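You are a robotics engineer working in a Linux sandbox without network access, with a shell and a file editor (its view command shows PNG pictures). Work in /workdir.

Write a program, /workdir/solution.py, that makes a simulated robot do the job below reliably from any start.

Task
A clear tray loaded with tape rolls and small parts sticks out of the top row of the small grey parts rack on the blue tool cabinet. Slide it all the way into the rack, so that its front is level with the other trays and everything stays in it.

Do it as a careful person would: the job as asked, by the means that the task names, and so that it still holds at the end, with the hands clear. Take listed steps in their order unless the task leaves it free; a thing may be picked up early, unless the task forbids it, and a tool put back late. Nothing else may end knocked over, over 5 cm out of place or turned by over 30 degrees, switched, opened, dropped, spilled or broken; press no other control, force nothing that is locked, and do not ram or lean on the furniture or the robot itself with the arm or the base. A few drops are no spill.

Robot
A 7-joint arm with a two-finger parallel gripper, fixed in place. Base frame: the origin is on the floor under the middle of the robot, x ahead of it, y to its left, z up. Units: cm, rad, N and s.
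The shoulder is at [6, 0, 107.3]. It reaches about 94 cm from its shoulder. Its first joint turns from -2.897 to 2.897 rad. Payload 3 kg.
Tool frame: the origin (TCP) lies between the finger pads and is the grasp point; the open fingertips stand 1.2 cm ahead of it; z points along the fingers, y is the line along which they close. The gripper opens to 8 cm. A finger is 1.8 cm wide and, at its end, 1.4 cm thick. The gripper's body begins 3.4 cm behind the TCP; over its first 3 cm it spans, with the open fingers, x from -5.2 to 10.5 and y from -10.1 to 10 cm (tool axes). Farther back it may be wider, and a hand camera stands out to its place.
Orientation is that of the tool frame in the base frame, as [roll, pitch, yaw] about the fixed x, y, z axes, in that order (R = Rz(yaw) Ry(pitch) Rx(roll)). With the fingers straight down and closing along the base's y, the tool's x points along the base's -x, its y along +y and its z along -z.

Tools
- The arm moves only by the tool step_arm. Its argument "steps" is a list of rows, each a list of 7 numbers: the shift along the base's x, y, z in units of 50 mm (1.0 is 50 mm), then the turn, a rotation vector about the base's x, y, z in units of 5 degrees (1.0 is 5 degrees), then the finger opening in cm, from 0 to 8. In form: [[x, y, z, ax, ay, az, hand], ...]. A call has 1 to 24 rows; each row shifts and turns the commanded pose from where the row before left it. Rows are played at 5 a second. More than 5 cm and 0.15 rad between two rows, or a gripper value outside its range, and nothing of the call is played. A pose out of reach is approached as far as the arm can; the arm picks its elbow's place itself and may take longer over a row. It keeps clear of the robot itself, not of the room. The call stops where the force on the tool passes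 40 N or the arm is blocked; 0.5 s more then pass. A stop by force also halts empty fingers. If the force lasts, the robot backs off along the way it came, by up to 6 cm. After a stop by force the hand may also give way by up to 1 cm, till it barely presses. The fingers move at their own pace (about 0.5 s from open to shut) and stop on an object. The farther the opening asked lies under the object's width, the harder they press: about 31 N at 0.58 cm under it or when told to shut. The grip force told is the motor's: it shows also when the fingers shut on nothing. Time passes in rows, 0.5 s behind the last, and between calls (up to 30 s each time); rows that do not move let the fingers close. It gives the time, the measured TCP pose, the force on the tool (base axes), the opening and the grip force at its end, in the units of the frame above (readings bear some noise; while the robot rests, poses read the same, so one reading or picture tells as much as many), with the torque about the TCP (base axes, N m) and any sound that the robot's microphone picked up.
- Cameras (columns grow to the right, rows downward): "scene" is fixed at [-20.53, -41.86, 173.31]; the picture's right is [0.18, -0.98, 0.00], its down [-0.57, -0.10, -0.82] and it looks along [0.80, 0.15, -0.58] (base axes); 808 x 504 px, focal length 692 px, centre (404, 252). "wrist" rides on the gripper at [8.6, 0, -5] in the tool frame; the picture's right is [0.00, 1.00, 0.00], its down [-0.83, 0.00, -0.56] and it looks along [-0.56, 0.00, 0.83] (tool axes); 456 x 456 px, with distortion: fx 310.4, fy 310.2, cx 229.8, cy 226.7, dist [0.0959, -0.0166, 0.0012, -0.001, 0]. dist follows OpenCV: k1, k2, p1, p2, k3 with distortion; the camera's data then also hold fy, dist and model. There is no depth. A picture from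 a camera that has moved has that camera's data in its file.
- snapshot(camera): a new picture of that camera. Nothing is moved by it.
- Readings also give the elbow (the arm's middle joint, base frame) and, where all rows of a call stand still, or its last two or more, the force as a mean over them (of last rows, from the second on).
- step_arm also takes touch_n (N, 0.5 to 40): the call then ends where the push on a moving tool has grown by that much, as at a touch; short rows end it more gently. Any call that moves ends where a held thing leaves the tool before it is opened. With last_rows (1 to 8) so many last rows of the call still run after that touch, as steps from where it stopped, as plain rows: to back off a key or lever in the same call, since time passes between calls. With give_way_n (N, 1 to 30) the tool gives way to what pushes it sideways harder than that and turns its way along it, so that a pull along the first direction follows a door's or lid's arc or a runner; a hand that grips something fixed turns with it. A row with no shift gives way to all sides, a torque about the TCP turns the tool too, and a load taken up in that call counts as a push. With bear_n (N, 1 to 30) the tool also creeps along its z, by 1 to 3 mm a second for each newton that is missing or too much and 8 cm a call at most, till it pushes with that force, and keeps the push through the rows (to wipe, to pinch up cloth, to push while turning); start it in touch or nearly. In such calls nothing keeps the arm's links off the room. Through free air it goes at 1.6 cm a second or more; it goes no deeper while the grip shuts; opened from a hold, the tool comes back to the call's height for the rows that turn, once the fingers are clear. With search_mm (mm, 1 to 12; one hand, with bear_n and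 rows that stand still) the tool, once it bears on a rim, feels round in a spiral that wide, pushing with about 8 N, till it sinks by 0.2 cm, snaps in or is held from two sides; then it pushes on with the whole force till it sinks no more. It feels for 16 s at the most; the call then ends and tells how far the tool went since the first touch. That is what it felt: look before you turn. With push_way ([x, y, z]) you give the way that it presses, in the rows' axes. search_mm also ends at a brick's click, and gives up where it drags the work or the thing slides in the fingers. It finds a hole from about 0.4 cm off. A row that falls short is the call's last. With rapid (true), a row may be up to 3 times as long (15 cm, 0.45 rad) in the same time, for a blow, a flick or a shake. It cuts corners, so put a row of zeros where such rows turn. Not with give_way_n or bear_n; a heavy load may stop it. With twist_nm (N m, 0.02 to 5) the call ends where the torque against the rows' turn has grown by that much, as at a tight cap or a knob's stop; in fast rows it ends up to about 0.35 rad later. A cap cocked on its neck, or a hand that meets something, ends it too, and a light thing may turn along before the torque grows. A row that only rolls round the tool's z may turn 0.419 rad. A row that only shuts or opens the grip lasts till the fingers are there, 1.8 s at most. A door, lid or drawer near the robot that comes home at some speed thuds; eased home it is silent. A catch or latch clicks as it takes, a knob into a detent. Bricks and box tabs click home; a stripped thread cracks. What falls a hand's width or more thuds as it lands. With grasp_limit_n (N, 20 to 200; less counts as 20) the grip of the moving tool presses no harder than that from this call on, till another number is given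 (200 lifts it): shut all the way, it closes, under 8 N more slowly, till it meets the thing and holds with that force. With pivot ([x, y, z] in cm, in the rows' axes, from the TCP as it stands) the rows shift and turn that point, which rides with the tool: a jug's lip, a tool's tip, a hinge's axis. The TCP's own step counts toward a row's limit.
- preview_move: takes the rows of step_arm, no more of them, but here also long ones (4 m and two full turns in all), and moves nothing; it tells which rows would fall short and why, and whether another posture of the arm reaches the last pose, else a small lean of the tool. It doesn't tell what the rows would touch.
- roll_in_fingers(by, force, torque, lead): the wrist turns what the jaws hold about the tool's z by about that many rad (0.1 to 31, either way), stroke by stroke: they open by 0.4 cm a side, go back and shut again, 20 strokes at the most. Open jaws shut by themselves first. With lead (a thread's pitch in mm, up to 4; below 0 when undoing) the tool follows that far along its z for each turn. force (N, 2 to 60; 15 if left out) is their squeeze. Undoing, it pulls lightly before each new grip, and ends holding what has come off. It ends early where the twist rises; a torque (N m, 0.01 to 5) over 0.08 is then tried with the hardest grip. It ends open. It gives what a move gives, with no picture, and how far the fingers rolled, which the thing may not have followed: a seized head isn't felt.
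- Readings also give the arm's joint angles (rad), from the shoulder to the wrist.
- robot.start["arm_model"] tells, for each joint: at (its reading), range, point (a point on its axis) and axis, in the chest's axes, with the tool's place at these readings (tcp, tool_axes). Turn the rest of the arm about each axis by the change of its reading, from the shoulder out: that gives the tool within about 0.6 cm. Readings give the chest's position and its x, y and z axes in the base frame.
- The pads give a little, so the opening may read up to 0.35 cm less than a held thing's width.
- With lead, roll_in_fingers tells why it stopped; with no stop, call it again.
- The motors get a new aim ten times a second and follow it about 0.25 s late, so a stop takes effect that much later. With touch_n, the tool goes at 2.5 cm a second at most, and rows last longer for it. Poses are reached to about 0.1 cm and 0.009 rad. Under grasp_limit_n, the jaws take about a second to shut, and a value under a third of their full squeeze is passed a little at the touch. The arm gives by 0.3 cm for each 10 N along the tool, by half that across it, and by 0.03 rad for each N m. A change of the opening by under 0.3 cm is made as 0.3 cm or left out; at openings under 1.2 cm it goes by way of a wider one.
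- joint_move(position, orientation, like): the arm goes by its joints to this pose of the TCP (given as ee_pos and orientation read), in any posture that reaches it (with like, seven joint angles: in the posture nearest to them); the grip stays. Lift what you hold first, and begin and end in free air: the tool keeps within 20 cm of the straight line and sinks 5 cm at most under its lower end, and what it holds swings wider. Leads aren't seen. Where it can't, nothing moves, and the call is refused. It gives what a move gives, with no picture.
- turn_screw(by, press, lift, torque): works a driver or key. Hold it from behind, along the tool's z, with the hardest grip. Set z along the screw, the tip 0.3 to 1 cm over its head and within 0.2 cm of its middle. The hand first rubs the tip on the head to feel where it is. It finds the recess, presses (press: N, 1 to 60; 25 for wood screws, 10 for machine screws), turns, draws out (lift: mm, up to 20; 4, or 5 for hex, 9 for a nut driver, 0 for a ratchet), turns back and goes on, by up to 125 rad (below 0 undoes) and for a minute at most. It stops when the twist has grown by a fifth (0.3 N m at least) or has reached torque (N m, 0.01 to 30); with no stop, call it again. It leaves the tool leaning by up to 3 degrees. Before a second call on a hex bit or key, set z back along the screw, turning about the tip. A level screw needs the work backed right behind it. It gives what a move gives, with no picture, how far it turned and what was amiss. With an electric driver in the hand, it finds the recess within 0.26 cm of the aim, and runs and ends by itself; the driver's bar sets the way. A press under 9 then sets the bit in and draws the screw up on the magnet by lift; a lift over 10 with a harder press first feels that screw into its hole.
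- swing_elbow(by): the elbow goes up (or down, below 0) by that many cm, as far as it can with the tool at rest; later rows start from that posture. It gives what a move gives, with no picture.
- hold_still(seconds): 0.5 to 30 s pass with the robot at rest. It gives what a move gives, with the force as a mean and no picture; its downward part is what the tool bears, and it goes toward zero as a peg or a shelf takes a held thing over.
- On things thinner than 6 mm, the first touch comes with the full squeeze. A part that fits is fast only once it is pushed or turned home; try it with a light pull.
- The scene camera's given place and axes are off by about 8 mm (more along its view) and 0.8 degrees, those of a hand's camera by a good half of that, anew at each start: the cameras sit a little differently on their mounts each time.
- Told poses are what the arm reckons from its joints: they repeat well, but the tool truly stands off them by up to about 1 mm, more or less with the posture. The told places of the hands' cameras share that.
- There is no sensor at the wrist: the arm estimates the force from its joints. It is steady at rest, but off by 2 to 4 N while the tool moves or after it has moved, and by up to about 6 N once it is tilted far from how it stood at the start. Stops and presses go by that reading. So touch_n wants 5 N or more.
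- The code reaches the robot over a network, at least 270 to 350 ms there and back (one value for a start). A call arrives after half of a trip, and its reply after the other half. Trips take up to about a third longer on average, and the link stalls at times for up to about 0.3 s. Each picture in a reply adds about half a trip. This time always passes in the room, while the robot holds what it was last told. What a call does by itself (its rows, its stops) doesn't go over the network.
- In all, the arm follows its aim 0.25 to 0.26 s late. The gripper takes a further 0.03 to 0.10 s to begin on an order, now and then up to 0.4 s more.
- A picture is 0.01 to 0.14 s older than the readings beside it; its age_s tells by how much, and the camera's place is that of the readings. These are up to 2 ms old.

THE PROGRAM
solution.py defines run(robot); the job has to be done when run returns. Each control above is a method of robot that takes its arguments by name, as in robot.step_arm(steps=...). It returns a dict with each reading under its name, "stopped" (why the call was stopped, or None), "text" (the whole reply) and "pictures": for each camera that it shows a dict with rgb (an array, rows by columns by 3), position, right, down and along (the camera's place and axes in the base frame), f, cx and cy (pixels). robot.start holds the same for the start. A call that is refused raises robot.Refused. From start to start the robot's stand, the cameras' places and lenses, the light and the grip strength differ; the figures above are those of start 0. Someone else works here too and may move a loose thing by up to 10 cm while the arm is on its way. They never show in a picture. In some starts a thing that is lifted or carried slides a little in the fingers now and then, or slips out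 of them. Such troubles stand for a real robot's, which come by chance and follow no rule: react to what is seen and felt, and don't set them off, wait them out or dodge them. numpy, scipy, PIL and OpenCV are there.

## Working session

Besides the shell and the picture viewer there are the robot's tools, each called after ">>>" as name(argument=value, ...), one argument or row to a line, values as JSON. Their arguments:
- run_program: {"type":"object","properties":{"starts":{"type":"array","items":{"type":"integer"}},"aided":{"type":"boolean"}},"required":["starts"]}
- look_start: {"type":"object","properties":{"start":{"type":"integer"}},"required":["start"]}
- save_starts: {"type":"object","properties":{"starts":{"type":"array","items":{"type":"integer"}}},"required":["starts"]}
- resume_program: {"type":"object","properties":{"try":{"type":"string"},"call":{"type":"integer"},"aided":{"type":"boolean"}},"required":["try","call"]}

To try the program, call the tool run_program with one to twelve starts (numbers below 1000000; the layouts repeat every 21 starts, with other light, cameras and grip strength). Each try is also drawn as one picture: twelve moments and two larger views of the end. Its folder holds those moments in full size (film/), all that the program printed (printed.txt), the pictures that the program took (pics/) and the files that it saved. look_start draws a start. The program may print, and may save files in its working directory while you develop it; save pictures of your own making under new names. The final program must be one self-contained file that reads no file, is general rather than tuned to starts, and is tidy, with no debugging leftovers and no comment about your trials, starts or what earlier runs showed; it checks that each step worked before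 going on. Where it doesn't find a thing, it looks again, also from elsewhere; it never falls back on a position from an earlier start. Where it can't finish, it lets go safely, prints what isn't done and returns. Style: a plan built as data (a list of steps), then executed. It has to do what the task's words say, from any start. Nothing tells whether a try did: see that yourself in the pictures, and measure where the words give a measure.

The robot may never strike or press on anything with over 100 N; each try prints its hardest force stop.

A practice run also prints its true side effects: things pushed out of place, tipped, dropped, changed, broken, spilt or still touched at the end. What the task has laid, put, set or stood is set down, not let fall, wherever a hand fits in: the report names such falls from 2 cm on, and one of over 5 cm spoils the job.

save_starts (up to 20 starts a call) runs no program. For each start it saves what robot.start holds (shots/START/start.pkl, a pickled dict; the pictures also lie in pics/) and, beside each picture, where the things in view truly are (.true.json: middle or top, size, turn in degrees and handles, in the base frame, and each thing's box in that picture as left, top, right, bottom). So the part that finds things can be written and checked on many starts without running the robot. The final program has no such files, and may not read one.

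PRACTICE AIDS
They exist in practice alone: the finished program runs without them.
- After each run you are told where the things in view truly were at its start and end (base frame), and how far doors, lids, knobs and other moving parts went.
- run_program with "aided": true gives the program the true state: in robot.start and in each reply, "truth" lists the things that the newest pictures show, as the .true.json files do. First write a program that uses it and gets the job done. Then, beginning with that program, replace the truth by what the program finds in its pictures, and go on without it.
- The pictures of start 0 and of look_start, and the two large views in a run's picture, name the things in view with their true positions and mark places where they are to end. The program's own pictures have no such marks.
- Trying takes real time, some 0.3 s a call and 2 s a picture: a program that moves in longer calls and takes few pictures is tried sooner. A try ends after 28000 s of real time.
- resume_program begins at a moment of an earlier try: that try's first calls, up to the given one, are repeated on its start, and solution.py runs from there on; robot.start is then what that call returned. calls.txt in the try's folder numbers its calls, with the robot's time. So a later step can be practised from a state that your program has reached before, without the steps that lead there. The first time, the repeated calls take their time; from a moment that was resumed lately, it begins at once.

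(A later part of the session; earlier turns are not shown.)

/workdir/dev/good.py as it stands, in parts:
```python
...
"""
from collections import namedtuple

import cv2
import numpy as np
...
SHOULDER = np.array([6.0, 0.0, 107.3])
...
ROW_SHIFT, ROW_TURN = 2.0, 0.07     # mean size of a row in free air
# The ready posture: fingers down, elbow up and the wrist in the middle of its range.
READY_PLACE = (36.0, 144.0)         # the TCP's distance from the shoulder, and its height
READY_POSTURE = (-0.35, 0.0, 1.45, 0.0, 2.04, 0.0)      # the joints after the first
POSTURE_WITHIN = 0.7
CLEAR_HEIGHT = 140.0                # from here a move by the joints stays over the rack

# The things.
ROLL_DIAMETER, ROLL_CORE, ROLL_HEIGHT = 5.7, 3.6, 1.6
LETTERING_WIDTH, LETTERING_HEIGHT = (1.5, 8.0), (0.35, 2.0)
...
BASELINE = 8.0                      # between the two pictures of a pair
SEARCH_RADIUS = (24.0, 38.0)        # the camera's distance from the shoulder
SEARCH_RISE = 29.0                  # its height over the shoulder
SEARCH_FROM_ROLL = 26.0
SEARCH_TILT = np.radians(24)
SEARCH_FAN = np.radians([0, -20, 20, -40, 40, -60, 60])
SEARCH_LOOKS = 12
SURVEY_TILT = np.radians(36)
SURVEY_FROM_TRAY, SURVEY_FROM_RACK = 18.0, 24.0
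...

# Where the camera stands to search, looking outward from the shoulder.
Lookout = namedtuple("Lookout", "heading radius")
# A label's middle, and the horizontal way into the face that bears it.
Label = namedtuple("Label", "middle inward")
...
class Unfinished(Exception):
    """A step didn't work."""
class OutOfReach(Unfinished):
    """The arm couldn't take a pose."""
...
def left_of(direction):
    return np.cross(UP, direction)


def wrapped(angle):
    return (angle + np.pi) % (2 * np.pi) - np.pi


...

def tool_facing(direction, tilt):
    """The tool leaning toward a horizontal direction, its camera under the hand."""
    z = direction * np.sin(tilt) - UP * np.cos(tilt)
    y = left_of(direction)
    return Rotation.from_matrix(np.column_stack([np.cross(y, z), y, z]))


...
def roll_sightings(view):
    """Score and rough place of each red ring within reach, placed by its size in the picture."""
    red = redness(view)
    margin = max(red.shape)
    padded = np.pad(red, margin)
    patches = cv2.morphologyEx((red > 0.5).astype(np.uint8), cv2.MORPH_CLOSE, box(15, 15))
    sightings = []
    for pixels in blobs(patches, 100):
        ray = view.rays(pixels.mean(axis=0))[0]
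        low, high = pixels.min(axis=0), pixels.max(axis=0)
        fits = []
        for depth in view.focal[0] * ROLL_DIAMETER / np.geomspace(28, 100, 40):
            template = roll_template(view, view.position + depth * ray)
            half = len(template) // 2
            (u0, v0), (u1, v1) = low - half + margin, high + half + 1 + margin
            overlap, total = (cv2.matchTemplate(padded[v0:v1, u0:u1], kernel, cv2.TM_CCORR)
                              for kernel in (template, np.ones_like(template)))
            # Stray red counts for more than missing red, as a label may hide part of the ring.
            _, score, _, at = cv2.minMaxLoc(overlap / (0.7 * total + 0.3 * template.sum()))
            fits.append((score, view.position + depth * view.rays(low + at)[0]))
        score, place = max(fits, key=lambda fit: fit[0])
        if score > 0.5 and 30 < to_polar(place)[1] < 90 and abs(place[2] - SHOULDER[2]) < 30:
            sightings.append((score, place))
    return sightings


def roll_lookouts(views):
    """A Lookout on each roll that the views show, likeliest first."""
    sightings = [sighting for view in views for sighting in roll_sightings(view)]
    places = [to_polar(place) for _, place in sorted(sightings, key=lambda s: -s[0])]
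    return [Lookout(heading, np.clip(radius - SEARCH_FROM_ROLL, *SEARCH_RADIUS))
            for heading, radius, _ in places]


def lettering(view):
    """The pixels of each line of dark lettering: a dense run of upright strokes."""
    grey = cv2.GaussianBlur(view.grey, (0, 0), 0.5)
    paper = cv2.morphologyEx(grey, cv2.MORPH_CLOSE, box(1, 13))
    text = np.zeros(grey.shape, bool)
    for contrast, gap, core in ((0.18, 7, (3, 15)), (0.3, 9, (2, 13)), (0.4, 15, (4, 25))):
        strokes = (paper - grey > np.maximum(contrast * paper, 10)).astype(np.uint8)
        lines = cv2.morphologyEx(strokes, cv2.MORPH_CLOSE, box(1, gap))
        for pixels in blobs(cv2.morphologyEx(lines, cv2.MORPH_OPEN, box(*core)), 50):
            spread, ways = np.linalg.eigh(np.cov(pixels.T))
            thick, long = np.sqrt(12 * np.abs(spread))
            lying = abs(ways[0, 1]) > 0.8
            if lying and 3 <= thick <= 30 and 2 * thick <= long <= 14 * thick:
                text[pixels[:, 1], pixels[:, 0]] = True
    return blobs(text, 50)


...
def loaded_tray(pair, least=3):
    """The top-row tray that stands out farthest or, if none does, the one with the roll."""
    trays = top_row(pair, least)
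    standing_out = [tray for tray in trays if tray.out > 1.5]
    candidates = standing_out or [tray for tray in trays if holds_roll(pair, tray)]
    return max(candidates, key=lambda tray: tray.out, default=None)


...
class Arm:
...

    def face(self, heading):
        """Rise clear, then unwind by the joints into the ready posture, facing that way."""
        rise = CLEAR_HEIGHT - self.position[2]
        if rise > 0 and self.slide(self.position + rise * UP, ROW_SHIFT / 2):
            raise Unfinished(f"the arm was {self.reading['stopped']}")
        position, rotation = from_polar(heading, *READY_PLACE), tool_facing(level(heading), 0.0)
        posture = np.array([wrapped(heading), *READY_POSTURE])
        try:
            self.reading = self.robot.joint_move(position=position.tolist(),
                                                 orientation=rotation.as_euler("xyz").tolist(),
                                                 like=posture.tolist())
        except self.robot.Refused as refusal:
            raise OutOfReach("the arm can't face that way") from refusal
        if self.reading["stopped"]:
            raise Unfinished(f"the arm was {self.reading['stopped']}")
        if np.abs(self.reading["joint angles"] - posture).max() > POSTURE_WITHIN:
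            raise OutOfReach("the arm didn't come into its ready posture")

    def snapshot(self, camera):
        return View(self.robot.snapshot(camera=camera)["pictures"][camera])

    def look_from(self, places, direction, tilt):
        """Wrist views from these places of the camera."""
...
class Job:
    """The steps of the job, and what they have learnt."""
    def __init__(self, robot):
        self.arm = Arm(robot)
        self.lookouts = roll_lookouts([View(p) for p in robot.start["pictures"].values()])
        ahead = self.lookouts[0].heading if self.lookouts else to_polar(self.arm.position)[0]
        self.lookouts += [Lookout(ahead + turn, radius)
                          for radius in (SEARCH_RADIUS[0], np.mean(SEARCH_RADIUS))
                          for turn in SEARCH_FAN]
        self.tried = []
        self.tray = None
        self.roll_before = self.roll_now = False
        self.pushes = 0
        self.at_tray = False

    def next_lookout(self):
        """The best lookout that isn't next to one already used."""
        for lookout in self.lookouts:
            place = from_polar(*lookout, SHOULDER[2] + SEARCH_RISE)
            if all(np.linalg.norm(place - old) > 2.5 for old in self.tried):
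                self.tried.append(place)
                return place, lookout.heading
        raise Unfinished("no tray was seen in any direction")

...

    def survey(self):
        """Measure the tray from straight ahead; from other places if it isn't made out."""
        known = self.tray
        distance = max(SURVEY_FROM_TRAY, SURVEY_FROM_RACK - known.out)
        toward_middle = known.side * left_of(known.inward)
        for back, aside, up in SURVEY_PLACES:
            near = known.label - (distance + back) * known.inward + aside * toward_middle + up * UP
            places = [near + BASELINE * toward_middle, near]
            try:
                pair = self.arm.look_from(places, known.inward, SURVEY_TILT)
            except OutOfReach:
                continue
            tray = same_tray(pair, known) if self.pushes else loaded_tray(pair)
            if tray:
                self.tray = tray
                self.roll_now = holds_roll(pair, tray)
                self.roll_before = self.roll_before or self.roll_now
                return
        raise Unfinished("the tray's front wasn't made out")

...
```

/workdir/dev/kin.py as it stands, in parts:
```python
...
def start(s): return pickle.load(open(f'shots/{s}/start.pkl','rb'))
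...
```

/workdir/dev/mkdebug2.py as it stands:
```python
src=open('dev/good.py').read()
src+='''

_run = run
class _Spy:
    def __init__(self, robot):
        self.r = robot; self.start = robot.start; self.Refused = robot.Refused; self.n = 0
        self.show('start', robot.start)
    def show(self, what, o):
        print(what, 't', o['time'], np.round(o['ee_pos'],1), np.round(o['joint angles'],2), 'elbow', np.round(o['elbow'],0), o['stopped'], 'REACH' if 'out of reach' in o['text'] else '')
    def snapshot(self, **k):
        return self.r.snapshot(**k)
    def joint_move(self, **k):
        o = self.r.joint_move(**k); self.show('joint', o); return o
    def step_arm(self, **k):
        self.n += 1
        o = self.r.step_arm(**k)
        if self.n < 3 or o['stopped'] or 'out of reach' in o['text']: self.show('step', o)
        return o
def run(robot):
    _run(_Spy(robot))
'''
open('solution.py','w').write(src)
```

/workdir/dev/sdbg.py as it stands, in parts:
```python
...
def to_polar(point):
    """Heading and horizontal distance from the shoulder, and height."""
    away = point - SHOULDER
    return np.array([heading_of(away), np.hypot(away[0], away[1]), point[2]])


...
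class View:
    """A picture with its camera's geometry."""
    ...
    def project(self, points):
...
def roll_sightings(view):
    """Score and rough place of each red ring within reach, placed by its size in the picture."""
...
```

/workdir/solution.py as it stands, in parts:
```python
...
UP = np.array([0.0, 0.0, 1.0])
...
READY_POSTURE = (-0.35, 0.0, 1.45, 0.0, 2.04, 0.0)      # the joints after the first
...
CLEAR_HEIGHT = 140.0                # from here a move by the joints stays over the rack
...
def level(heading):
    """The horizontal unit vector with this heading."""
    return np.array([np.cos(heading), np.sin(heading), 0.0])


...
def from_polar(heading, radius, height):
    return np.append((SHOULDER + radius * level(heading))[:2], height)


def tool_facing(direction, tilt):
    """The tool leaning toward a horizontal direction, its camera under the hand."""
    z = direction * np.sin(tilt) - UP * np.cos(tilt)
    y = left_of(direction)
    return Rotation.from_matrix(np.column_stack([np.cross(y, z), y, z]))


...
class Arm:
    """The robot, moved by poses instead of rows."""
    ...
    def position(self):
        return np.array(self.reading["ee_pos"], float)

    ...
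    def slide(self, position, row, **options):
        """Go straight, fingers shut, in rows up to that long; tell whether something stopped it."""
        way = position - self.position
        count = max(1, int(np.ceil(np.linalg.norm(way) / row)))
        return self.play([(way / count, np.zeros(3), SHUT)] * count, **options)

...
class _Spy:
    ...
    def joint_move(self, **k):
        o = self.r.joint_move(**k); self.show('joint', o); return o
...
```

```bash
cd /workdir && ls runs/020_start3070/pics | head -80; cat dev/mont.py; cat > dev/t8.py <<'EOF'
import sys,glob,json; sys.path.insert(0,'dev')
import numpy as np, good as S
from PIL import Image
np.set_printoptions(precision=1,suppress=True,linewidth=200)
def load(f):
    d=json.load(open(f[:-4]+'.json')); d['rgb']=np.array(Image.open(f).convert('RGB')); return S.View(d)
if __name__=='__main__':
  for f in sorted(glob.glob(sys.argv[1]+'/pics/*.png')):
    v=load(f); print(f, 'cam',v.position, [(round(s,2),p,round(np.degrees(S.to_polar(p)[0])),v.project(p).round()) for s,p in S.roll_sightings(v)])
EOF
python3 dev/t8.py runs/020_start3070; python3 dev/t8.py runs/020_start3081 | head -8;  python3 dev/t8.py runs/020_start3088 | head -8
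```

```text
000_scene.json
000_scene.png
000_wrist.json
000_wrist.png
007_wrist.json
007_wrist.png
010_wrist.json
010_wrist.png
011_scene.json
011_scene.png
017_wrist.json
017_wrist.png
019_wrist.json
019_wrist.png
020_scene.json
020_scene.png
025_wrist.json
025_wrist.png
027_wrist.json
027_wrist.png
028_scene.json
028_scene.png
033_wrist.json
033_wrist.png
036_wrist.json
036_wrist.png
037_scene.json
037_scene.png
044_wrist.json
044_wrist.png
047_wrist.json
047_wrist.png
048_scene.json
048_scene.png
053_wrist.json
053_wrist.png
055_wrist.json
055_wrist.png
056_scene.json
056_scene.png
061_wrist.json
061_wrist.png
064_wrist.json
064_wrist.png
065_scene.json
065_scene.png
070_wrist.json
070_wrist.png
073_wrist.json
073_wrist.png
074_scene.json
074_scene.png
079_wrist.json
079_wrist.png
081_wrist.json
081_wrist.png
082_scene.json
082_scene.png
import pickle, numpy as np, cv2, sys
ims=[];ws=[]
for s in range(20):
    d=pickle.load(open(f'shots/{s}/start.pkl','rb'))
    im=d['pictures']['scene']['rgb'][:,:,::-1].copy()
    cv2.putText(im,str(s),(10,490),0,1.2,(0,255,0),2)
    ims.append(im)
    im=d['pictures']['wrist']['rgb'][:,:,::-1].copy()
    cv2.putText(im,str(s),(10,440),0,1.2,(0,255,0),2)
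    ws.append(im)
    print(s,d['ee_pos'],d['orientation'],d['pictures']['scene']['position'],d['pictures']['scene']['along'],d['pictures']['scene']['f'],ims[-1].shape,ws[-1].shape)
for k in range(0,20,4):
    a=ims[k:k+4]
    cv2.imwrite(f'dev/m{k//4}.png',np.vstack([np.hstack(a[:2]),np.hstack(a[2:])]))
cv2.imwrite('dev/w.png',cv2.resize(np.vstack([np.hstack(ws[k:k+5]) for k in range(0,20,5)]),None,fx=.75,fy=.75,interpolation=cv2.INTER_AREA))
runs/020_start3070/pics/000_scene.png cam [ 36.8   0.6 178. ] [(0.57, array([  8.4,  52.6, 116.9]), 87, array([484., 353.]))]
runs/020_start3070/pics/000_wrist.png cam [-14.   33.1 141.9] [(0.64, array([ 11.3,  51. , 116.7]), 84, array([392., 287.]))]
runs/020_start3070/pics/007_wrist.png cam [ 20.2  19.7 136.2] []
runs/020_start3070/pics/010_wrist.png cam [ 12.9  23.2 136.3] [(0.72, array([  9.3,  51.5, 116.2]), 86, array([391., 180.]))]
runs/020_start3070/pics/011_scene.png cam [ 36.8   0.6 178. ] []
runs/020_start3070/pics/017_wrist.png cam [ 26.   13.8 136.3] [(0.54, array([ 78.9,  40.4, 111.6]), 29, array([141., 272.]))]
runs/020_start3070/pics/019_wrist.png cam [ 20.4  19.5 136.3] [(0.55, array([ 76.4,  43.1, 111.5]), 31, array([116., 272.]))]
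runs/020_start3070/pics/020_scene.png cam [ 36.8   0.6 178. ] []
runs/020_start3070/pics/025_wrist.png cam [ 40.5  16.4 136.3] [(0.58, array([ 63.3,  27.6, 122.3]), 26, array([205., 243.]))]
runs/020_start3070/pics/027_wrist.png cam [ 36.3  23.2 136.3] [(0.55, array([ 82.7,  44.3, 112.6]), 30, array([195., 262.]))]
runs/020_start3070/pics/028_scene.png cam [ 36.8   0.6 178. ] []
runs/020_start3070/pics/033_wrist.png cam [ 41.6  12.7 136.3] [(0.59, array([ 64. ,  24.8, 122.5]), 23, array([243., 245.]))]
runs/020_start3070/pics/036_wrist.png cam [ 38.2  19.9 136.3] [(0.58, array([ 61.5,  30.1, 122.6]), 29, array([221., 243.]))]
runs/020_start3070/pics/037_scene.png cam [ 36.8   0.6 178. ] []
runs/020_start3070/pics/044_wrist.png cam [ 29.6   6.2 136.3] [(0.55, array([ 74.8,  33.1, 115.4]), 26, array([263., 283.]))]
runs/020_start3070/pics/047_wrist.png cam [ 26.3  13.4 136.3] [(0.56, array([ 73.1,  37. , 115.4]), 29, array([245., 283.])), (0.69, array([ 94.3,  11.7, 115.6]), 8, array([ 83., 302.]))]
runs/020_start3070/pics/048_scene.png cam [ 36.8   0.6 178. ] []
runs/020_start3070/pics/053_wrist.png cam [ 44.2   1.  136.3] [(0.58, array([ 63.9,  14.4, 124. ]), 14, array([368., 237.]))]
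runs/020_start3070/pics/055_wrist.png cam [ 43.2   8.9 136.3] [(0.59, array([ 63.8,  21. , 123.6]), 20, array([347., 236.]))]
runs/020_start3070/pics/056_scene.png cam [ 36.8   0.6 178. ] [(0.64, array([  8.3,  52.5, 116.9]), 88, array([483., 353.])), (0.63, array([  8.4,  52.6, 116.9]), 87, array([484., 353.]))]
runs/020_start3070/pics/061_wrist.png cam [ 40.7   8.2 136.3] [(0.58, array([ 63.1,  21.4, 122.8]), 21, array([280., 247.]))]
runs/020_start3070/pics/064_wrist.png cam [ 38.   16.  136.3] [(0.57, array([ 59.7,  26.3, 123.6]), 26, array([256., 247.]))]
runs/020_start3070/pics/065_scene.png cam [ 36.8   0.6 178. ] []
runs/020_start3070/pics/070_wrist.png cam [ 38.1  11.2 136.4] [(0.57, array([ 60.1,  22.8, 123.5]), 23, array([239., 250.]))]
runs/020_start3070/pics/073_wrist.png cam [ 34.6  18.4 136.2] [(0.56, array([ 56.7,  27.9, 123.7]), 29, array([217., 250.]))]
runs/020_start3070/pics/074_scene.png cam [ 36.8   0.6 178. ] []
runs/020_start3070/pics/079_wrist.png cam [ 39.6   4.2 136.3] [(0.57, array([ 61. ,  17.4, 123.6]), 18, array([318., 249.]))]
runs/020_start3070/pics/081_wrist.png cam [ 37.7  12.  136.3] [(0.57, array([ 60.2,  23.7, 123.1]), 24, array([297., 246.]))]
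runs/020_start3070/pics/082_scene.png cam [ 36.8   0.6 178. ] []
runs/020_start3081/pics/000_scene.png cam [ 30.7   2.4 183.2] [(0.61, array([  7.8,  50.5, 117.7]), 88, array([461., 332.]))]
runs/020_start3081/pics/000_wrist.png cam [-14.1  33.1 142.1] [(0.68, array([ 10.8,  50.5, 116.6]), 85, array([387., 283.]))]
runs/020_start3081/pics/007_wrist.png cam [ 19.9  19.9 136.3] [(0.51, array([ 80.5,  49.7, 102.1]), 34, array([ 17., 220.]))]
runs/020_start3081/pics/010_wrist.png cam [ 12.7  23.3 136.3] [(0.72, array([  9.3,  52.2, 115.5]), 86, array([384., 178.]))]
runs/020_start3081/pics/011_scene.png cam [ 30.7   2.4 183.2] []
runs/020_start3081/pics/016_wrist.png cam [ 39.7  17.7 136.3] [(0.59, array([ 60.6,  27.5, 123.4]), 27, array([190., 239.]))]
runs/020_start3081/pics/018_wrist.png cam [ 35.4  24.3 136.3] [(0.57, array([ 59.5,  33.6, 122.1]), 32, array([168., 239.])), (0.62, array([ 77.9,  24.5, 122.3]), 19, array([ 27., 284.]))]
runs/020_start3081/pics/019_scene.png cam [ 30.7   2.4 183.2] []
runs/020_start3088/pics/000_scene.png cam [ 23.8   5.8 190.3] [(0.67, array([  9.5,  52.4, 110.9]), 86, array([482., 317.]))]
runs/020_start3088/pics/000_wrist.png cam [-32.7  50.5 137.1] [(0.76, array([ 20.1,  49.4, 112.2]), 74, array([223., 416.]))]
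runs/020_start3088/pics/005_wrist.png cam [ 16.8  23.4 136.3] [(0.76, array([  9.3,  52.4, 115.5]), 86, array([377., 187.]))]
runs/020_start3088/pics/008_wrist.png cam [  9.1  25.6 136.2] [(0.75, array([ 10.1,  51.4, 116.2]), 85, array([290., 189.]))]
runs/020_start3088/pics/009_scene.png cam [ 23.8   5.8 190.3] [(0.52, array([ 6.4, 65.1, 90.7]), 90, array([487., 315.]))]
runs/020_start3088/pics/014_wrist.png cam [ 11.6  26.2 136.4] [(0.52, array([  9.3,  57.4, 110.4]), 87, array([263., 182.]))]
runs/020_start3088/pics/016_wrist.png cam [  3.7  26.8 136.2] [(0.87, array([ 10.5,  50.6, 116.8]), 85, array([176., 189.]))]
runs/020_start3088/pics/019_wrist.png cam [  3.2  27.9 128.1] [(0.94, array([ 10.3,  50.2, 117.5]), 85, array([135., 193.]))]
```

View /workdir/runs/020_start3070/film.png

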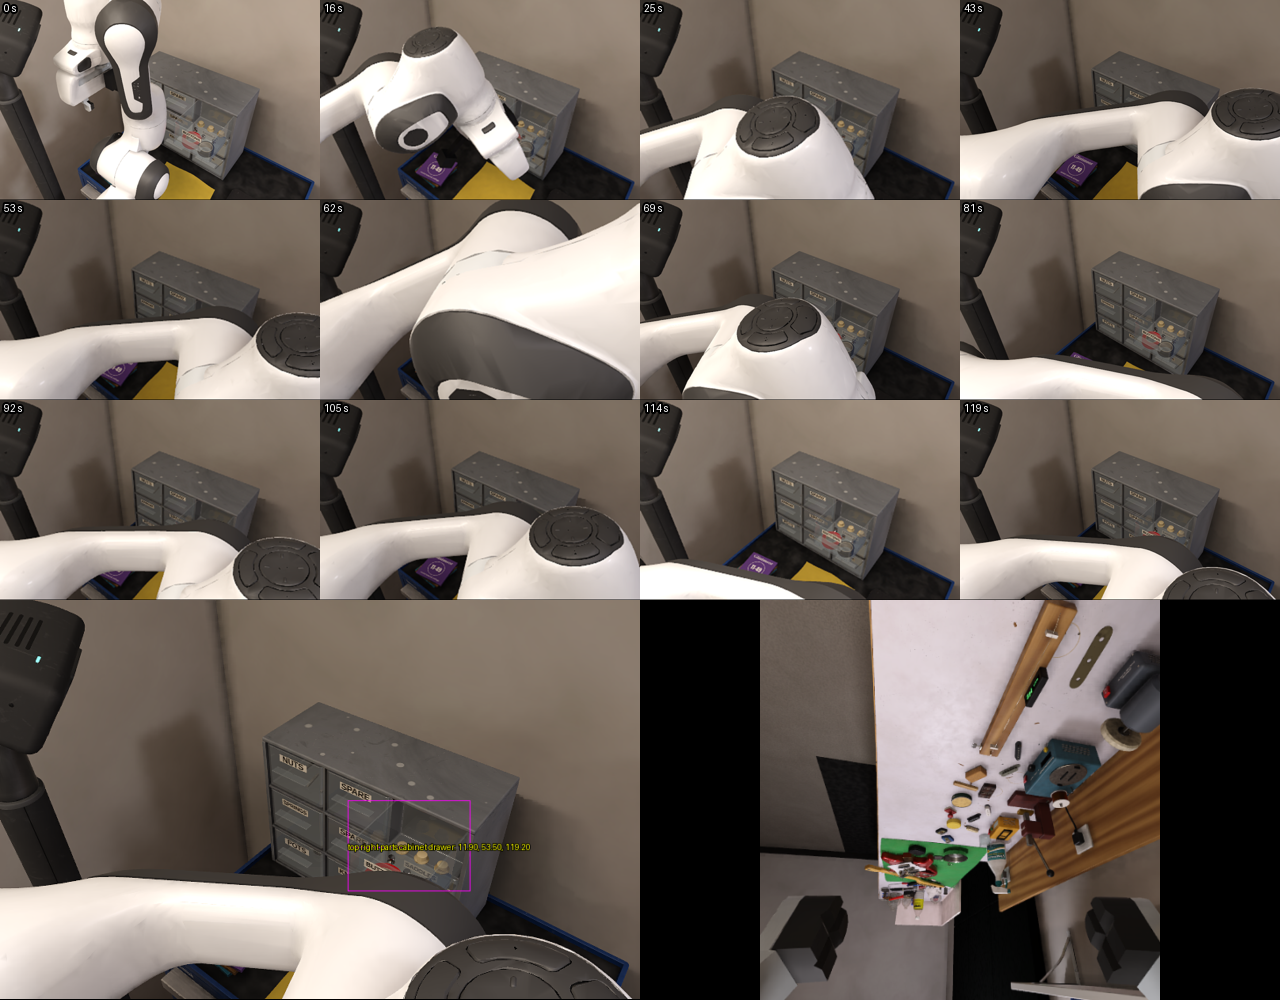

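```bash
cd /workdir && head -12 runs/020_start3070/calls.txt | cut -c1-500; echo; head -8 runs/020_start3081/calls.txt | cut -c1-500; echo; head -6 runs/020_start3228/calls.txt | cut -c1-500; ls runs/020_start3070
```

```text
1 2.0 s step_arm
2 3.4 s step_arm
3 10.8 s joint_move
4 13.4 s step_arm
5 13.8 s snapshot
6 16.2 s step_arm
7 16.6 s snapshot
8 17.9 s snapshot
9 20.5 s step_arm
10 22.8 s joint_move
11 25.2 s step_arm
12 25.6 s snapshot

1 1.8 s step_arm
2 3.1 s step_arm
3 11.4 s joint_move
4 14.0 s step_arm
5 14.3 s snapshot
6 16.6 s step_arm
7 16.9 s snapshot
8 17.9 s snapshot

1 1.5 s step_arm
2 5.0 s joint_move
3 7.5 s step_arm
4 7.8 s snapshot
5 10.8 s step_arm
6 11.1 s snapshot
calls.txt
film
film.png
pics
printed.txt
solution.py
```

```bash
cd /workdir && cat dev/good.py > solution.py && cat >> solution.py <<'EOF'


def run(robot):
    arm = Arm(robot)
    arm.slide(arm.position + (CLEAR_HEIGHT - arm.position[2]) * UP, 1.0)
    print(np.round(arm.reading['joint angles'], 2))
    for h, r, z in [(85, 36, 144), (95, 36, 144), (105, 36, 144), (85, 44, 144), (85, 36, 150), (75, 36, 144), (65, 36, 144)]:
        heading = np.radians(h)
        try:
            o = robot.joint_move(position=from_polar(heading, r, z).tolist(), orientation=tool_facing(level(heading), 0.0).as_euler('xyz').tolist(), like=[float(heading), *READY_POSTURE])
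            print(h, r, z, 'ok', o['text'][:400].replace('\n', ' ; '), np.round(o['joint angles'], 2))
            break
        except robot.Refused as e:
            print(h, r, z, 'refused', e)
EOF
```

```text
(no output)
```

>>> run_program(
  starts=[3070,3081],
)

```text
start 3070: the program ran to its end; ended at 10 s after 5 calls; force stops 0; side effects: none; picture: runs/021_start3070/film.png
truly, at the start (base frame, cm): top right parts cabinet drawer middle [11.9, 53.5, 119.2], slid to 12.0 (shut 0.0, open 12.5); insulating tape middle [10.1, 49.7, 117.5], turned 0.0 degrees; strap button middle [8.5, 54.3, 117.2], turned -5.0 degrees; insulating tape middle [15.1, 49.1, 117.6], turned 0.0 degrees; strap button middle [11.9, 53.2, 117.2], turned 11.0 degrees; control knob middle [8.4, 57.7, 117.2], turned 0.0 degrees; strap button middle [15.3, 53.5, 117.2], turned 1.0 degrees; control knob middle [11.9, 57.7, 117.2], turned 0.0 degrees; top middle parts cabinet drawer middle [-1.0, 65.5, 119.2], slid to 0.0 (shut 0.0, open 12.5); control knob middle [15.4, 57.7, 117.2], turned 0.0 degrees; top left parts cabinet drawer middle [-13.9, 65.5, 119.2], slid to 0.0 (shut 0.0, open 12.5); string pack middle [-12.2, 38.5, 98.0], turned 9.0 degrees; string pack middle [-12.6, 38.5, 97.2], turned 2.0 degrees; string pack middle [-13.0, 38.5, 96.4], turned -5.0 degrees; middle middle parts cabinet drawer middle [-1.0, 65.5, 109.5], slid to 0.0 (shut 0.0, open 12.5); polishing cloth middle [9.2, 43.3, 96.1], its own corners [[-0.6, 32.8, 96.2], [19.1, 33.2, 96.1], [18.7, 53.1, 96.1], [-1.0, 52.6, 96.2]], 100% lying open
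truly, at the end (base frame, cm): top right parts cabinet drawer middle [11.9, 53.5, 119.2], slid to 12.0 (shut 0.0, open 12.5); insulating tape middle [10.1, 49.7, 117.5], turned 0.0 degrees; insulating tape middle [15.1, 49.1, 117.6], turned 0.0 degrees; strap button middle [11.9, 53.2, 117.2], turned 11.0 degrees; strap button middle [8.5, 54.3, 117.2], turned -5.0 degrees; strap button middle [15.3, 53.5, 117.2], turned 1.0 degrees; control knob middle [8.4, 57.7, 117.2], turned 0.0 degrees; control knob middle [11.9, 57.7, 117.2], turned 0.0 degrees; control knob middle [15.4, 57.7, 117.2], turned 0.0 degrees; top middle parts cabinet drawer middle [-1.0, 65.5, 119.2], slid to 0.0 (shut 0.0, open 12.5); string nut middle [-10.5, 63.4, 116.8], turned -2.0 degrees; top left parts cabinet drawer middle [-13.9, 65.5, 119.2], slid to 0.0 (shut 0.0, open 12.5); middle right parts cabinet drawer middle [11.9, 65.5, 109.5], slid to 0.0 (shut 0.0, open 12.5); string nut middle [-13.9, 63.2, 116.8], turned 10.0 degrees; middle middle parts cabinet drawer middle [-1.0, 65.5, 109.5], slid to 0.0 (shut 0.0, open 12.5); bridge saddle middle [15.3, 63.7, 107.1], turned 0.0 degrees
truly, parts that move: top right parts cabinet drawer slides from 0 (shut) to 125 (open) mm: 120 at the start, 120 to 120 on the way, 120 at the end; top middle parts cabinet drawer slides from 0 (shut) to 125 (open) mm: 0 at the start, 0 to 0 on the way, 0 at the end; top left parts cabinet drawer slides from 0 (shut) to 125 (open) mm: 0 at the start, 0 to 0 on the way, 0 at the end; middle middle parts cabinet drawer slides from 0 (shut) to 125 (open) mm: 0 at the start, 0 to 0 on the way, 0 at the end; middle right parts cabinet drawer slides from 0 (shut) to 125 (open) mm: 0 at the start, 0 to 0 on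 the way, 0 at the end
[-1.55 -1.35 -0.05  1.37 -1.19  3.09 -2.75]
85 36 144 refused it found no way there; nothing moved
95 36 144 refused it found no way there; nothing moved
105 36 144 refused it found no way there; nothing moved
85 44 144 ok time: 9.6 ; ee_pos: [9.83, 43.84, 144.02] ; orientation: [-3.14, 0.002, -1.658] ; ft_force: [-1.2, -1.9, 1.3] ; wrist_torque: [0.42, -0.06, -0.08] ; finger_gap: 0.0 ; grasp_force: 25.5 ; joint angles: [1.389, -0.105, 0.084, 1.194, 0.009, 2.049, -0.009] ; elbow: [6.22, 4.89, 139.6] ; chest position: [0.01, 0.01, 107.3] ; chest axes: [[1.0, 0.0, 0.0], [0.0, 1.0, 0.0], [0.0, 0.0, 1.0]] [ 1.39 -0.1   0.08  1.19  0.01  2.05 -0.01]

start 3081: the program ran to its end; ended at 10 s after 5 calls; force stops 0; side effects: none; picture: runs/021_start3081/film.png
truly, at the start (base frame, cm): top right parts cabinet drawer middle [11.9, 53.5, 119.2], slid to 12.0 (shut 0.0, open 12.5); insulating tape middle [10.1, 49.7, 117.5], turned 0.0 degrees; strap button middle [8.5, 54.3, 117.2], turned -5.0 degrees; insulating tape middle [15.1, 49.1, 117.6], turned 0.0 degrees; strap button middle [11.9, 53.2, 117.2], turned 11.0 degrees; control knob middle [8.4, 57.7, 117.2], turned 0.0 degrees; strap button middle [15.3, 53.5, 117.2], turned 1.0 degrees; control knob middle [11.9, 57.7, 117.2], turned 0.0 degrees; top middle parts cabinet drawer middle [-1.0, 65.5, 119.2], slid to 0.0 (shut 0.0, open 12.5); top left parts cabinet drawer middle [-13.9, 65.5, 119.2], slid to 0.0 (shut 0.0, open 12.5); control knob middle [15.4, 57.7, 117.2], turned 0.0 degrees; string pack middle [-12.2, 38.5, 98.0], turned 9.0 degrees; string pack middle [-12.6, 38.5, 97.2], turned 2.0 degrees; string pack middle [-13.0, 38.5, 96.4], turned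 -5.0 degrees; middle middle parts cabinet drawer middle [-1.0, 65.5, 109.5], slid to 0.0 (shut 0.0, open 12.5); polishing cloth middle [9.2, 43.3, 96.1], its own corners [[-0.6, 32.8, 96.2], [19.1, 33.2, 96.1], [18.7, 53.1, 96.1], [-1.0, 52.6, 96.2]], 100% lying open
truly, at the end (base frame, cm): top right parts cabinet drawer middle [11.9, 53.5, 119.2], slid to 12.0 (shut 0.0, open 12.5); insulating tape middle [10.1, 49.7, 117.5], turned 0.0 degrees; insulating tape middle [15.1, 49.1, 117.6], turned 0.0 degrees; strap button middle [11.9, 53.2, 117.2], turned 11.0 degrees; strap button middle [8.5, 54.3, 117.2], turned -5.0 degrees; strap button middle [15.3, 53.5, 117.2], turned 1.0 degrees; control knob middle [8.4, 57.7, 117.2], turned 0.0 degrees; control knob middle [11.9, 57.7, 117.2], turned 0.0 degrees; control knob middle [15.4, 57.7, 117.2], turned 0.0 degrees; top middle parts cabinet drawer middle [-1.0, 65.5, 119.2], slid to 0.0 (shut 0.0, open 12.5); string nut middle [-10.5, 63.4, 116.8], turned -2.0 degrees; top left parts cabinet drawer middle [-13.9, 65.5, 119.2], slid to 0.0 (shut 0.0, open 12.5); middle right parts cabinet drawer middle [11.9, 65.5, 109.5], slid to 0.0 (shut 0.0, open 12.5); string nut middle [-13.9, 63.2, 116.8], turned 10.0 degrees; middle middle parts cabinet drawer middle [-1.0, 65.5, 109.5], slid to 0.0 (shut 0.0, open 12.5)
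truly, parts that move: top right parts cabinet drawer slides from 0 (shut) to 125 (open) mm: 120 at the start, 120 to 120 on the way, 120 at the end; top middle parts cabinet drawer slides from 0 (shut) to 125 (open) mm: 0 at the start, 0 to 0 on the way, 0 at the end; top left parts cabinet drawer slides from 0 (shut) to 125 (open) mm: 0 at the start, 0 to 0 on the way, 0 at the end; middle middle parts cabinet drawer slides from 0 (shut) to 125 (open) mm: 0 at the start, 0 to 0 on the way, 0 at the end; middle right parts cabinet drawer slides from 0 (shut) to 125 (open) mm: 0 at the start, 0 to 0 on the way, 0 at the end
[-1.52 -1.35 -0.03  1.36 -1.19  3.11 -2.71]
85 36 144 refused it found no way there; nothing moved
95 36 144 refused it found no way there; nothing moved
105 36 144 refused it found no way there; nothing moved
85 44 144 ok time: 9.8 ; ee_pos: [9.81, 43.86, 144.0] ; orientation: [3.137, 0.002, -1.662] ; ft_force: [1.4, 0.8, 1.7] ; wrist_torque: [-0.1, 0.14, -0.14] ; finger_gap: 0.0 ; grasp_force: 30.6 ; joint angles: [1.412, -0.103, 0.059, 1.19, 0.012, 2.051, -0.002] ; elbow: [6.31, 5.01, 139.6] ; chest position: [-0.0, 0.0, 107.3] ; chest axes: [[1.0, 0.0, 0.0], [0.0, 1.0, 0.0], [0.0, 0.0, 1.0]] [ 1.41 -0.1   0.06  1.19  0.01  2.05 -0.  ]
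```

```bash
cd /workdir && python3 - <<'EOF'
s=open('dev/good.py').read()
def sub(old,new):
    global s
    assert s.count(old)==1,(s.count(old),old)
    s=s.replace(old,new)
def between(a,b,new):
    sub(s[s.index(a):s.index(b)],new)

sub("from collections import namedtuple\n","from collections import namedtuple\nfrom itertools import product\n")
sub('''READY_PLACE = (36.0, 144.0)         # the TCP's distance from the shoulder, and its height
READY_POSTURE = (-0.35, 0.0, 1.45, 0.0, 2.04, 0.0)      # the joints after the first
POSTURE_WITHIN = 0.7
''','''READY_POSTURE = (-0.35, 0.0, 1.45, 0.0, 2.04, 0.0)      # the joints after the first
POSTURE_WITHIN = 0.7
READY_HEIGHT = 144.0
READY_RADII = (36.0, 44.0, 50.0)    # the TCP's distance from the shoulder
READY_TURNS = np.radians([0, -15, 15, -30, 30, -45, 45])
''')
sub('''SEARCH_LOOKS = 12
''','''SEARCH_LOOKS = 20
ROLL_SCORE = 0.5                    # the least likeness that counts as a roll
VAIN_COST = 0.1                     # what a look in vain takes from the promise
VAIN_ANGLE = np.radians(15)         # of the lookouts this near it
''')
sub('''# Where the camera stands to search, looking outward from the shoulder.
Lookout = namedtuple("Lookout", "heading radius")
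''','''# Where the camera stands to search, looking outward from the shoulder, and
# how likely the tray is to show from there.
Lookout = namedtuple("Lookout", "heading radius promise")
''')
sub('''def tool_facing(direction, tilt):''','''def camera_place(lookout):
    return from_polar(lookout.heading, lookout.radius, SHOULDER[2] + SEARCH_RISE)


def tool_facing(direction, tilt):''')
sub('''        if score > 0.5 and 30 < to_polar(place)[1] < 90 and abs(place[2] - SHOULDER[2]) < 30:
''','''        if score > ROLL_SCORE and 30 < to_polar(place)[1] < 90 and abs(place[2] - SHOULDER[2]) < 30:
''')
between("def roll_lookouts(views):","def lettering(view):",'''def roll_lookouts(views):
    """A Lookout on each roll that the views show."""
    sightings = [(score, to_polar(place)) for view in views for score, place in roll_sightings(view)]
    return [Lookout(heading, np.clip(radius - SEARCH_FROM_ROLL, *SEARCH_RADIUS), score)
            for score, (heading, radius, _) in sightings]


''')
between("    def face(self, heading):","    def snapshot(self, camera):",'''    def unwind(self, heading, radius):
        """Go by the joints into the ready posture at that place; tell whether the arm got there."""
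        posture = np.array([wrapped(heading), *READY_POSTURE])
        try:
            self.reading = self.robot.joint_move(
                position=from_polar(heading, radius, READY_HEIGHT).tolist(),
                orientation=tool_facing(level(heading), 0.0).as_euler("xyz").tolist(),
                like=posture.tolist())
        except self.robot.Refused:
            return False
        if self.reading["stopped"]:
            raise Unfinished(f"the arm was {self.reading['stopped']}")
        return np.abs(self.reading["joint angles"] - posture).max() < POSTURE_WITHIN

    def face(self, heading):
        """Rise clear, then take the ready posture as near that heading as there is a way to."""
        rise = CLEAR_HEIGHT - self.position[2]
        if rise > 0.5 and self.slide(self.position + rise * UP, ROW_SHIFT / 2):
            raise Unfinished(f"the arm was {self.reading['stopped']}")
        for turn, radius in product(READY_TURNS, READY_RADII):
            if self.unwind(heading + turn, radius):
                return
        raise OutOfReach("the arm found no way into its ready posture")

''')
between("        ahead = self.lookouts[0].heading if","        self.tried = []",'''        self.lookouts += [Lookout(to_polar(self.arm.position)[0] + turn, radius, ROLL_SCORE)
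                          for radius in (SEARCH_RADIUS[0], np.mean(SEARCH_RADIUS))
                          for turn in SEARCH_FAN]
''')
between("    def next_lookout(self):","    def survey(self):",'''    def promise(self, lookout):
        vain = sum(abs(wrapped(lookout.heading - old.heading)) < VAIN_ANGLE for old in self.tried)
        return lookout.promise - VAIN_COST * vain

    def next_lookout(self):
        """The most promising lookout that isn't next to one already used."""
        fresh = [lookout for lookout in self.lookouts
                 if all(np.linalg.norm(camera_place(lookout) - camera_place(old)) > 2.5
                        for old in self.tried)]
        if not fresh:
            raise Unfinished("no tray was seen in any direction")
        self.tried.append(max(fresh, key=self.promise))
        return self.tried[-1]

    def find_tray(self):
        for _ in range(SEARCH_LOOKS):
            lookout = self.next_lookout()
            place, ahead = camera_place(lookout), level(lookout.heading)
            aside = left_of(ahead) * BASELINE / 2
            try:
                self.arm.face(lookout.heading)
                pair = self.arm.look_from([place - aside, place + aside], ahead, SEARCH_TILT)
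            except OutOfReach:
                continue
            tray = loaded_tray(pair, least=2)
            if tray:
                self.tray = tray
                return
            self.lookouts += roll_lookouts(pair + [self.arm.snapshot("scene")])
        raise Unfinished("no tray was seen")

''')
open('dev/good.py','w').write(s)
EOF
awk 'length>100{print FILENAME": "FNR": "$0}' dev/good.py
cat > dev/t9.py <<'EOF'
import sys,glob,pickle,json; sys.path.insert(0,'dev')
import numpy as np, good as S
from multiprocessing import Pool
def f(p):
    d=pickle.load(open(p,'rb')); s=int(p.split('/')[1])
    class R: start=d
    j=S.Job(R); l=j.next_lookout()
    t=None
    for tf in glob.glob(f'shots/{s}/pics/*.true.json'):
        T=json.load(open(tf)); T=T if isinstance(T,list) else T.get('things',T)
        for th in (T if isinstance(T,list) else T.values()):
            if 'top right' in str(th.get('name','')): t=th
    m=t.get('middle') if t else None
    h=np.degrees(S.to_polar(np.array(m,float))[0]) if m else np.nan
    return s,np.degrees(l.heading)-h,l.radius,l.promise,np.degrees(S.to_polar(j.arm.position)[0])-h
if __name__=='__main__':
    r=Pool(8).map(f,sorted(glob.glob('shots/*/start.pkl')))
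    a=np.array(r); print(len(a),'nan',np.isnan(a[:,1]).sum(),'start offset',np.nanmin(a[:,4]),np.nanmax(a[:,4]))
    for x in r:
        if not abs(x[1])<7: print(np.round(x,2))
EOF
python3 dev/t9.py
```

```text
dev/good.py: 229:     sightings = [(score, to_polar(place)) for view in views for score, place in roll_sightings(view)]
162 nan 162 start offset nan nan
[ 0.     nan 25.75  0.66   nan]
[ 1.     nan 24.    0.89   nan]
[10.   nan 24.   0.9  nan]
[11.     nan 26.67  0.81   nan]
[12.     nan 26.64  0.84   nan]
[13.     nan 24.    0.84   nan]
[14.     nan 27.67  0.82   nan]
[15.     nan 24.    0.87   nan]
[16.     nan 28.27  0.75   nan]
[17.     nan 27.71  0.85   nan]
[18.     nan 26.82  0.88   nan]
[19.   nan 26.7  0.9  nan]
[ 2.     nan 36.78  0.9    nan]
[21.     nan 25.68  0.67   nan]
[2.1013e+04        nan 2.4290e+01 8.2000e-01        nan]
[2.1015e+04        nan 2.4460e+01 8.2000e-01        nan]
[22.     nan 24.02  0.88   nan]
[25.     nan 24.39  0.92   nan]
[28.     nan 24.51  0.9    nan]
[ 3.     nan 25.28  0.77   nan]
[3.003e+03       nan 2.578e+01 9.100e-01       nan]
[3.004e+03       nan 2.400e+01 8.300e-01       nan]
[3.005e+03       nan 3.632e+01 8.900e-01       nan]
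[3.006e+03       nan 2.547e+01 8.400e-01       nan]
[3.007e+03       nan 2.400e+01 7.600e-01       nan]
[3.008e+03       nan 2.734e+01 7.700e-01       nan]
[3.009e+03       nan 2.535e+01 8.600e-01       nan]
[3.010e+03       nan 2.413e+01 8.800e-01       nan]
[3.011e+03       nan 2.773e+01 8.800e-01       nan]
[3.012e+03       nan 2.730e+01 7.700e-01       nan]
[3.013e+03       nan 2.400e+01 9.100e-01       nan]
[3.014e+03       nan 2.732e+01 8.800e-01       nan]
[3.015e+03       nan 2.665e+01 9.000e-01       nan]
[3.016e+03       nan 2.400e+01 7.500e-01       nan]
[3.017e+03       nan 2.725e+01 6.700e-01       nan]
[3.018e+03       nan 2.400e+01 8.900e-01       nan]
[3.019e+03       nan 2.912e+01 8.600e-01       nan]
[3.020e+03       nan 2.879e+01 7.600e-01       nan]
[3.021e+03       nan 2.714e+01 9.000e-01       nan]
[3.022e+03       nan 2.731e+01 8.600e-01       nan]
[3.023e+03       nan 3.496e+01 9.200e-01       nan]
[3.024e+03       nan 2.478e+01 8.200e-01       nan]
[3.025e+03       nan 2.436e+01 7.700e-01       nan]
[3.026e+03       nan 3.565e+01 9.200e-01       nan]
[3.027e+03       nan 2.653e+01 9.200e-01       nan]
[3.028e+03       nan 2.400e+01 8.900e-01       nan]
[3.029e+03       nan 2.727e+01 9.100e-01       nan]
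[3.030e+03       nan 3.044e+01 6.900e-01       nan]
[3.031e+03       nan 2.474e+01 8.600e-01       nan]
[3.032e+03       nan 2.752e+01 8.900e-01       nan]
[3.033e+03       nan 2.442e+01 9.100e-01       nan]
[3.034e+03       nan 2.453e+01 8.500e-01       nan]
[3.035e+03       nan 2.576e+01 7.500e-01       nan]
[3.037e+03       nan 2.436e+01 8.400e-01       nan]
[3.039e+03       nan 2.464e+01 8.200e-01       nan]
[3.044e+03       nan 3.331e+01 8.900e-01       nan]
[3.046e+03       nan 2.400e+01 9.000e-01       nan]
[3.047e+03       nan 3.527e+01 9.200e-01       nan]
[3.049e+03       nan 2.400e+01 8.400e-01       nan]
[3.052e+03       nan 2.416e+01 8.700e-01       nan]
[3.055e+03       nan 2.421e+01 8.000e-01       nan]
[3.058e+03       nan 2.450e+01 8.200e-01       nan]
[3.06e+03      nan 2.40e+01 9.00e-01      nan]
[3.065e+03       nan 3.470e+01 9.000e-01       nan]
[3.067e+03       nan 2.403e+01 8.900e-01       nan]
[3.068e+03       nan 3.322e+01 8.500e-01       nan]
[3.070e+03       nan 2.527e+01 6.400e-01       nan]
[3.073e+03       nan 2.400e+01 9.000e-01       nan]
[3.076e+03       nan 2.434e+01 8.300e-01       nan]
[3.079e+03       nan 2.417e+01 8.100e-01       nan]
[3.081e+03       nan 2.471e+01 6.800e-01       nan]
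[3.086e+03       nan 3.653e+01 8.800e-01       nan]
[3.088e+03       nan 2.542e+01 7.600e-01       nan]
[3.089e+03       nan 3.617e+01 8.900e-01       nan]
[3.091e+03       nan 2.408e+01 7.900e-01       nan]
[3.094e+03       nan 2.407e+01 9.100e-01       nan]
[3.097e+03       nan 2.445e+01 8.400e-01       nan]
[3.100e+03       nan 2.429e+01 9.100e-01       nan]
[3.102e+03       nan 2.440e+01 8.400e-01       nan]
[3.107e+03       nan 3.409e+01 8.700e-01       nan]
[3.109e+03       nan 2.400e+01 9.100e-01       nan]
[3.110e+03       nan 3.391e+01 9.200e-01       nan]
[3.112e+03       nan 2.400e+01 8.300e-01       nan]
[3.115e+03       nan 2.400e+01 8.300e-01       nan]
[3.118e+03       nan 2.437e+01 8.900e-01       nan]
[3.121e+03       nan 2.411e+01 8.900e-01       nan]
[3.123e+03       nan 2.478e+01 9.000e-01       nan]
[3.128e+03       nan 3.510e+01 9.000e-01       nan]
[3.13e+03      nan 2.40e+01 8.90e-01      nan]
[3.131e+03       nan 3.527e+01 9.200e-01       nan]
[3.133e+03       nan 2.490e+01 9.100e-01       nan]
[3.136e+03       nan 2.437e+01 9.100e-01       nan]
[3.139e+03       nan 2.400e+01 9.000e-01       nan]
[3.142e+03       nan 2.400e+01 8.500e-01       nan]
[3.144e+03       nan 2.400e+01 8.300e-01       nan]
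[3.149e+03       nan 3.472e+01 8.800e-01       nan]
[3.151e+03       nan 2.568e+01 8.600e-01       nan]
[3.152e+03       nan 3.461e+01 8.900e-01       nan]
[3.154e+03       nan 2.400e+01 9.100e-01       nan]
[3.157e+03       nan 2.400e+01 8.500e-01       nan]
[3.16e+03      nan 2.40e+01 8.30e-01      nan]
[3.163e+03       nan 2.400e+01 9.000e-01       nan]
[3.165e+03       nan 2.400e+01 8.500e-01       nan]
[3.170e+03       nan 3.513e+01 9.100e-01       nan]
[3.172e+03       nan 2.470e+01 8.400e-01       nan]
[3.173e+03       nan 3.429e+01 8.900e-01       nan]
[3.175e+03       nan 2.435e+01 8.900e-01       nan]
[3.178e+03       nan 2.422e+01 8.200e-01       nan]
[3.181e+03       nan 2.400e+01 8.100e-01       nan]
[3.184e+03       nan 2.400e+01 8.400e-01       nan]
[3.186e+03       nan 2.400e+01 8.600e-01       nan]
[3.191e+03       nan 3.608e+01 9.000e-01       nan]
[3.193e+03       nan 2.440e+01 8.500e-01       nan]
[3.194e+03       nan 3.634e+01 8.500e-01       nan]
[3.196e+03       nan 2.442e+01 8.500e-01       nan]
[3.199e+03       nan 2.463e+01 8.300e-01       nan]
[3.202e+03       nan 2.400e+01 8.100e-01       nan]
[3.205e+03       nan 2.536e+01 8.800e-01       nan]
[3.207e+03       nan 2.400e+01 9.100e-01       nan]
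[3.212e+03       nan 3.549e+01 8.400e-01       nan]
[3.214e+03       nan 2.407e+01 8.900e-01       nan]
[3.217e+03       nan 2.431e+01 8.600e-01       nan]
[3.22e+03      nan 2.40e+01 8.10e-01      nan]
[3.223e+03       nan 2.505e+01 9.000e-01       nan]
[3.226e+03       nan 2.486e+01 8.900e-01       nan]
[3.228e+03       nan 2.400e+01 9.100e-01       nan]
[3.235e+03       nan 2.433e+01 7.700e-01       nan]
[3.238e+03       nan 2.410e+01 8.300e-01       nan]
[3.241e+03       nan 2.459e+01 8.600e-01       nan]
[3.244e+03       nan 2.400e+01 8.400e-01       nan]
[3.247e+03       nan 2.481e+01 7.900e-01       nan]
[3.249e+03       nan 2.491e+01 8.000e-01       nan]
[3.256e+03       nan 2.479e+01 9.100e-01       nan]
[3.259e+03       nan 2.400e+01 8.900e-01       nan]
[3.262e+03       nan 2.400e+01 7.500e-01       nan]
[3.265e+03       nan 2.400e+01 9.100e-01       nan]
[3.268e+03       nan 2.400e+01 8.900e-01       nan]
[3.270e+03       nan 2.419e+01 8.800e-01       nan]
[3.277e+03       nan 2.400e+01 7.900e-01       nan]
[3.280e+03       nan 2.471e+01 8.000e-01       nan]
[ 4.     nan 24.    0.84   nan]
[42.     nan 24.92  0.9    nan]
[43.     nan 24.89  0.87   nan]
[46.     nan 24.25  0.76   nan]
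[49.     nan 24.    0.86   nan]
[ 5.     nan 27.31  0.9    nan]
[500.      nan  25.64   0.9     nan]
[501.      nan  27.08   0.91    nan]
[502.      nan  25.17   0.92    nan]
[503.      nan  36.03   0.88    nan]
[504.      nan  25.54   0.89    nan]
[505.      nan  24.     0.88    nan]
[506.      nan  36.65   0.91    nan]
[507.      nan  27.15   0.89    nan]
[ 6.     nan 25.18  0.87   nan]
[63.     nan 25.78  0.84   nan]
[64.   nan 24.   0.9  nan]
[67.     nan 24.    0.84   nan]
[ 7.     nan 24.    0.84   nan]
[70.     nan 24.    0.91   nan]
[ 8.     nan 24.79  0.82   nan]
[ 9.     nan 25.52  0.9    nan]/workdir/dev/t9.py:18: RuntimeWarning: All-NaN slice encountered
  a=np.array(r); print(len(a),'nan',np.isnan(a[:,1]).sum(),'start offset',np.nanmin(a[:,4]),np.nanmax(a[:,4]))
```

```bash
cd /workdir && python3 - <<'EOF'
s=open('dev/good.py').read()
old=s[s.index("    sightings = [(score, to_polar(place))"):s.index("def lettering(view):")]
s=s.replace(old,'''    lookouts = []
    for view in views:
        for score, place in roll_sightings(view):
            heading, radius, _ = to_polar(place)
            radius = np.clip(radius - SEARCH_FROM_ROLL, *SEARCH_RADIUS)
            lookouts.append(Lookout(heading, radius, score))
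    return lookouts


''')
open('dev/good.py','w').write(s)
EOF
awk 'length>100{print FILENAME": "FNR": "$0}' dev/good.py; f=$(find shots/3070 -name '*.true.json' | head -1); echo $f; head -c 500 $f
```

```text
shots/3070/pics/000_wrist.true.json
{"time_s": 0.0, "things": [{"name": "top right parts cabinet drawer", "centre": [11.9, 53.5, 119.2], "handles": [[11.9, 45.2, 121.1]], "moves": "slides", "axis": [0.0, -1.0, 0.0], "now": 12.0, "shut_open": [0.0, 12.5], "box": [370, 248, 464, 366]}, {"name": "insulating tape", "centre": [10.1, 49.7, 117.5], "size": [5.7, 5.7, 1.6], "yaw": 0.0, "tilt": 0, "foot_top_z": [116.6, 118.3], "box": [384, 260, 426, 302]}, {"name": "strap button", "centre": [8.5, 54.3, 117.2], "size": [1.2, 1.2, 1.1], "yaw
```

```bash
cd /workdir && sed -i "s/t.get('middle')/t.get('centre')/; s/if not abs(x\[1\])<7/if abs(x[1])>7/" dev/t9.py && python3 dev/t9.py | head -30; python3 dev/mkdebug2.py; sed -i "s/        if self.n < 3 or o\['stopped'\] or 'out of reach' in o\['text'\]: self.show('step', o)/        if self.n < 2 or 'out of reach' in o['text']: self.show('step', o)/" solution.py; python3 -c "import solution"
```

```text
162 nan 0 start offset -48.975793604706965 48.98013310585737
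[ 3.016e+03  7.110e+00  2.400e+01  7.500e-01 -1.599e+01]
[3.030e+03 1.349e+01 3.044e+01 6.900e-01 2.235e+01]
[ 3.058e+03  7.280e+00  2.450e+01  8.200e-01 -9.610e+00]
[ 3.088e+03 -9.620e+00  2.542e+01  7.600e-01  3.710e+01]
```

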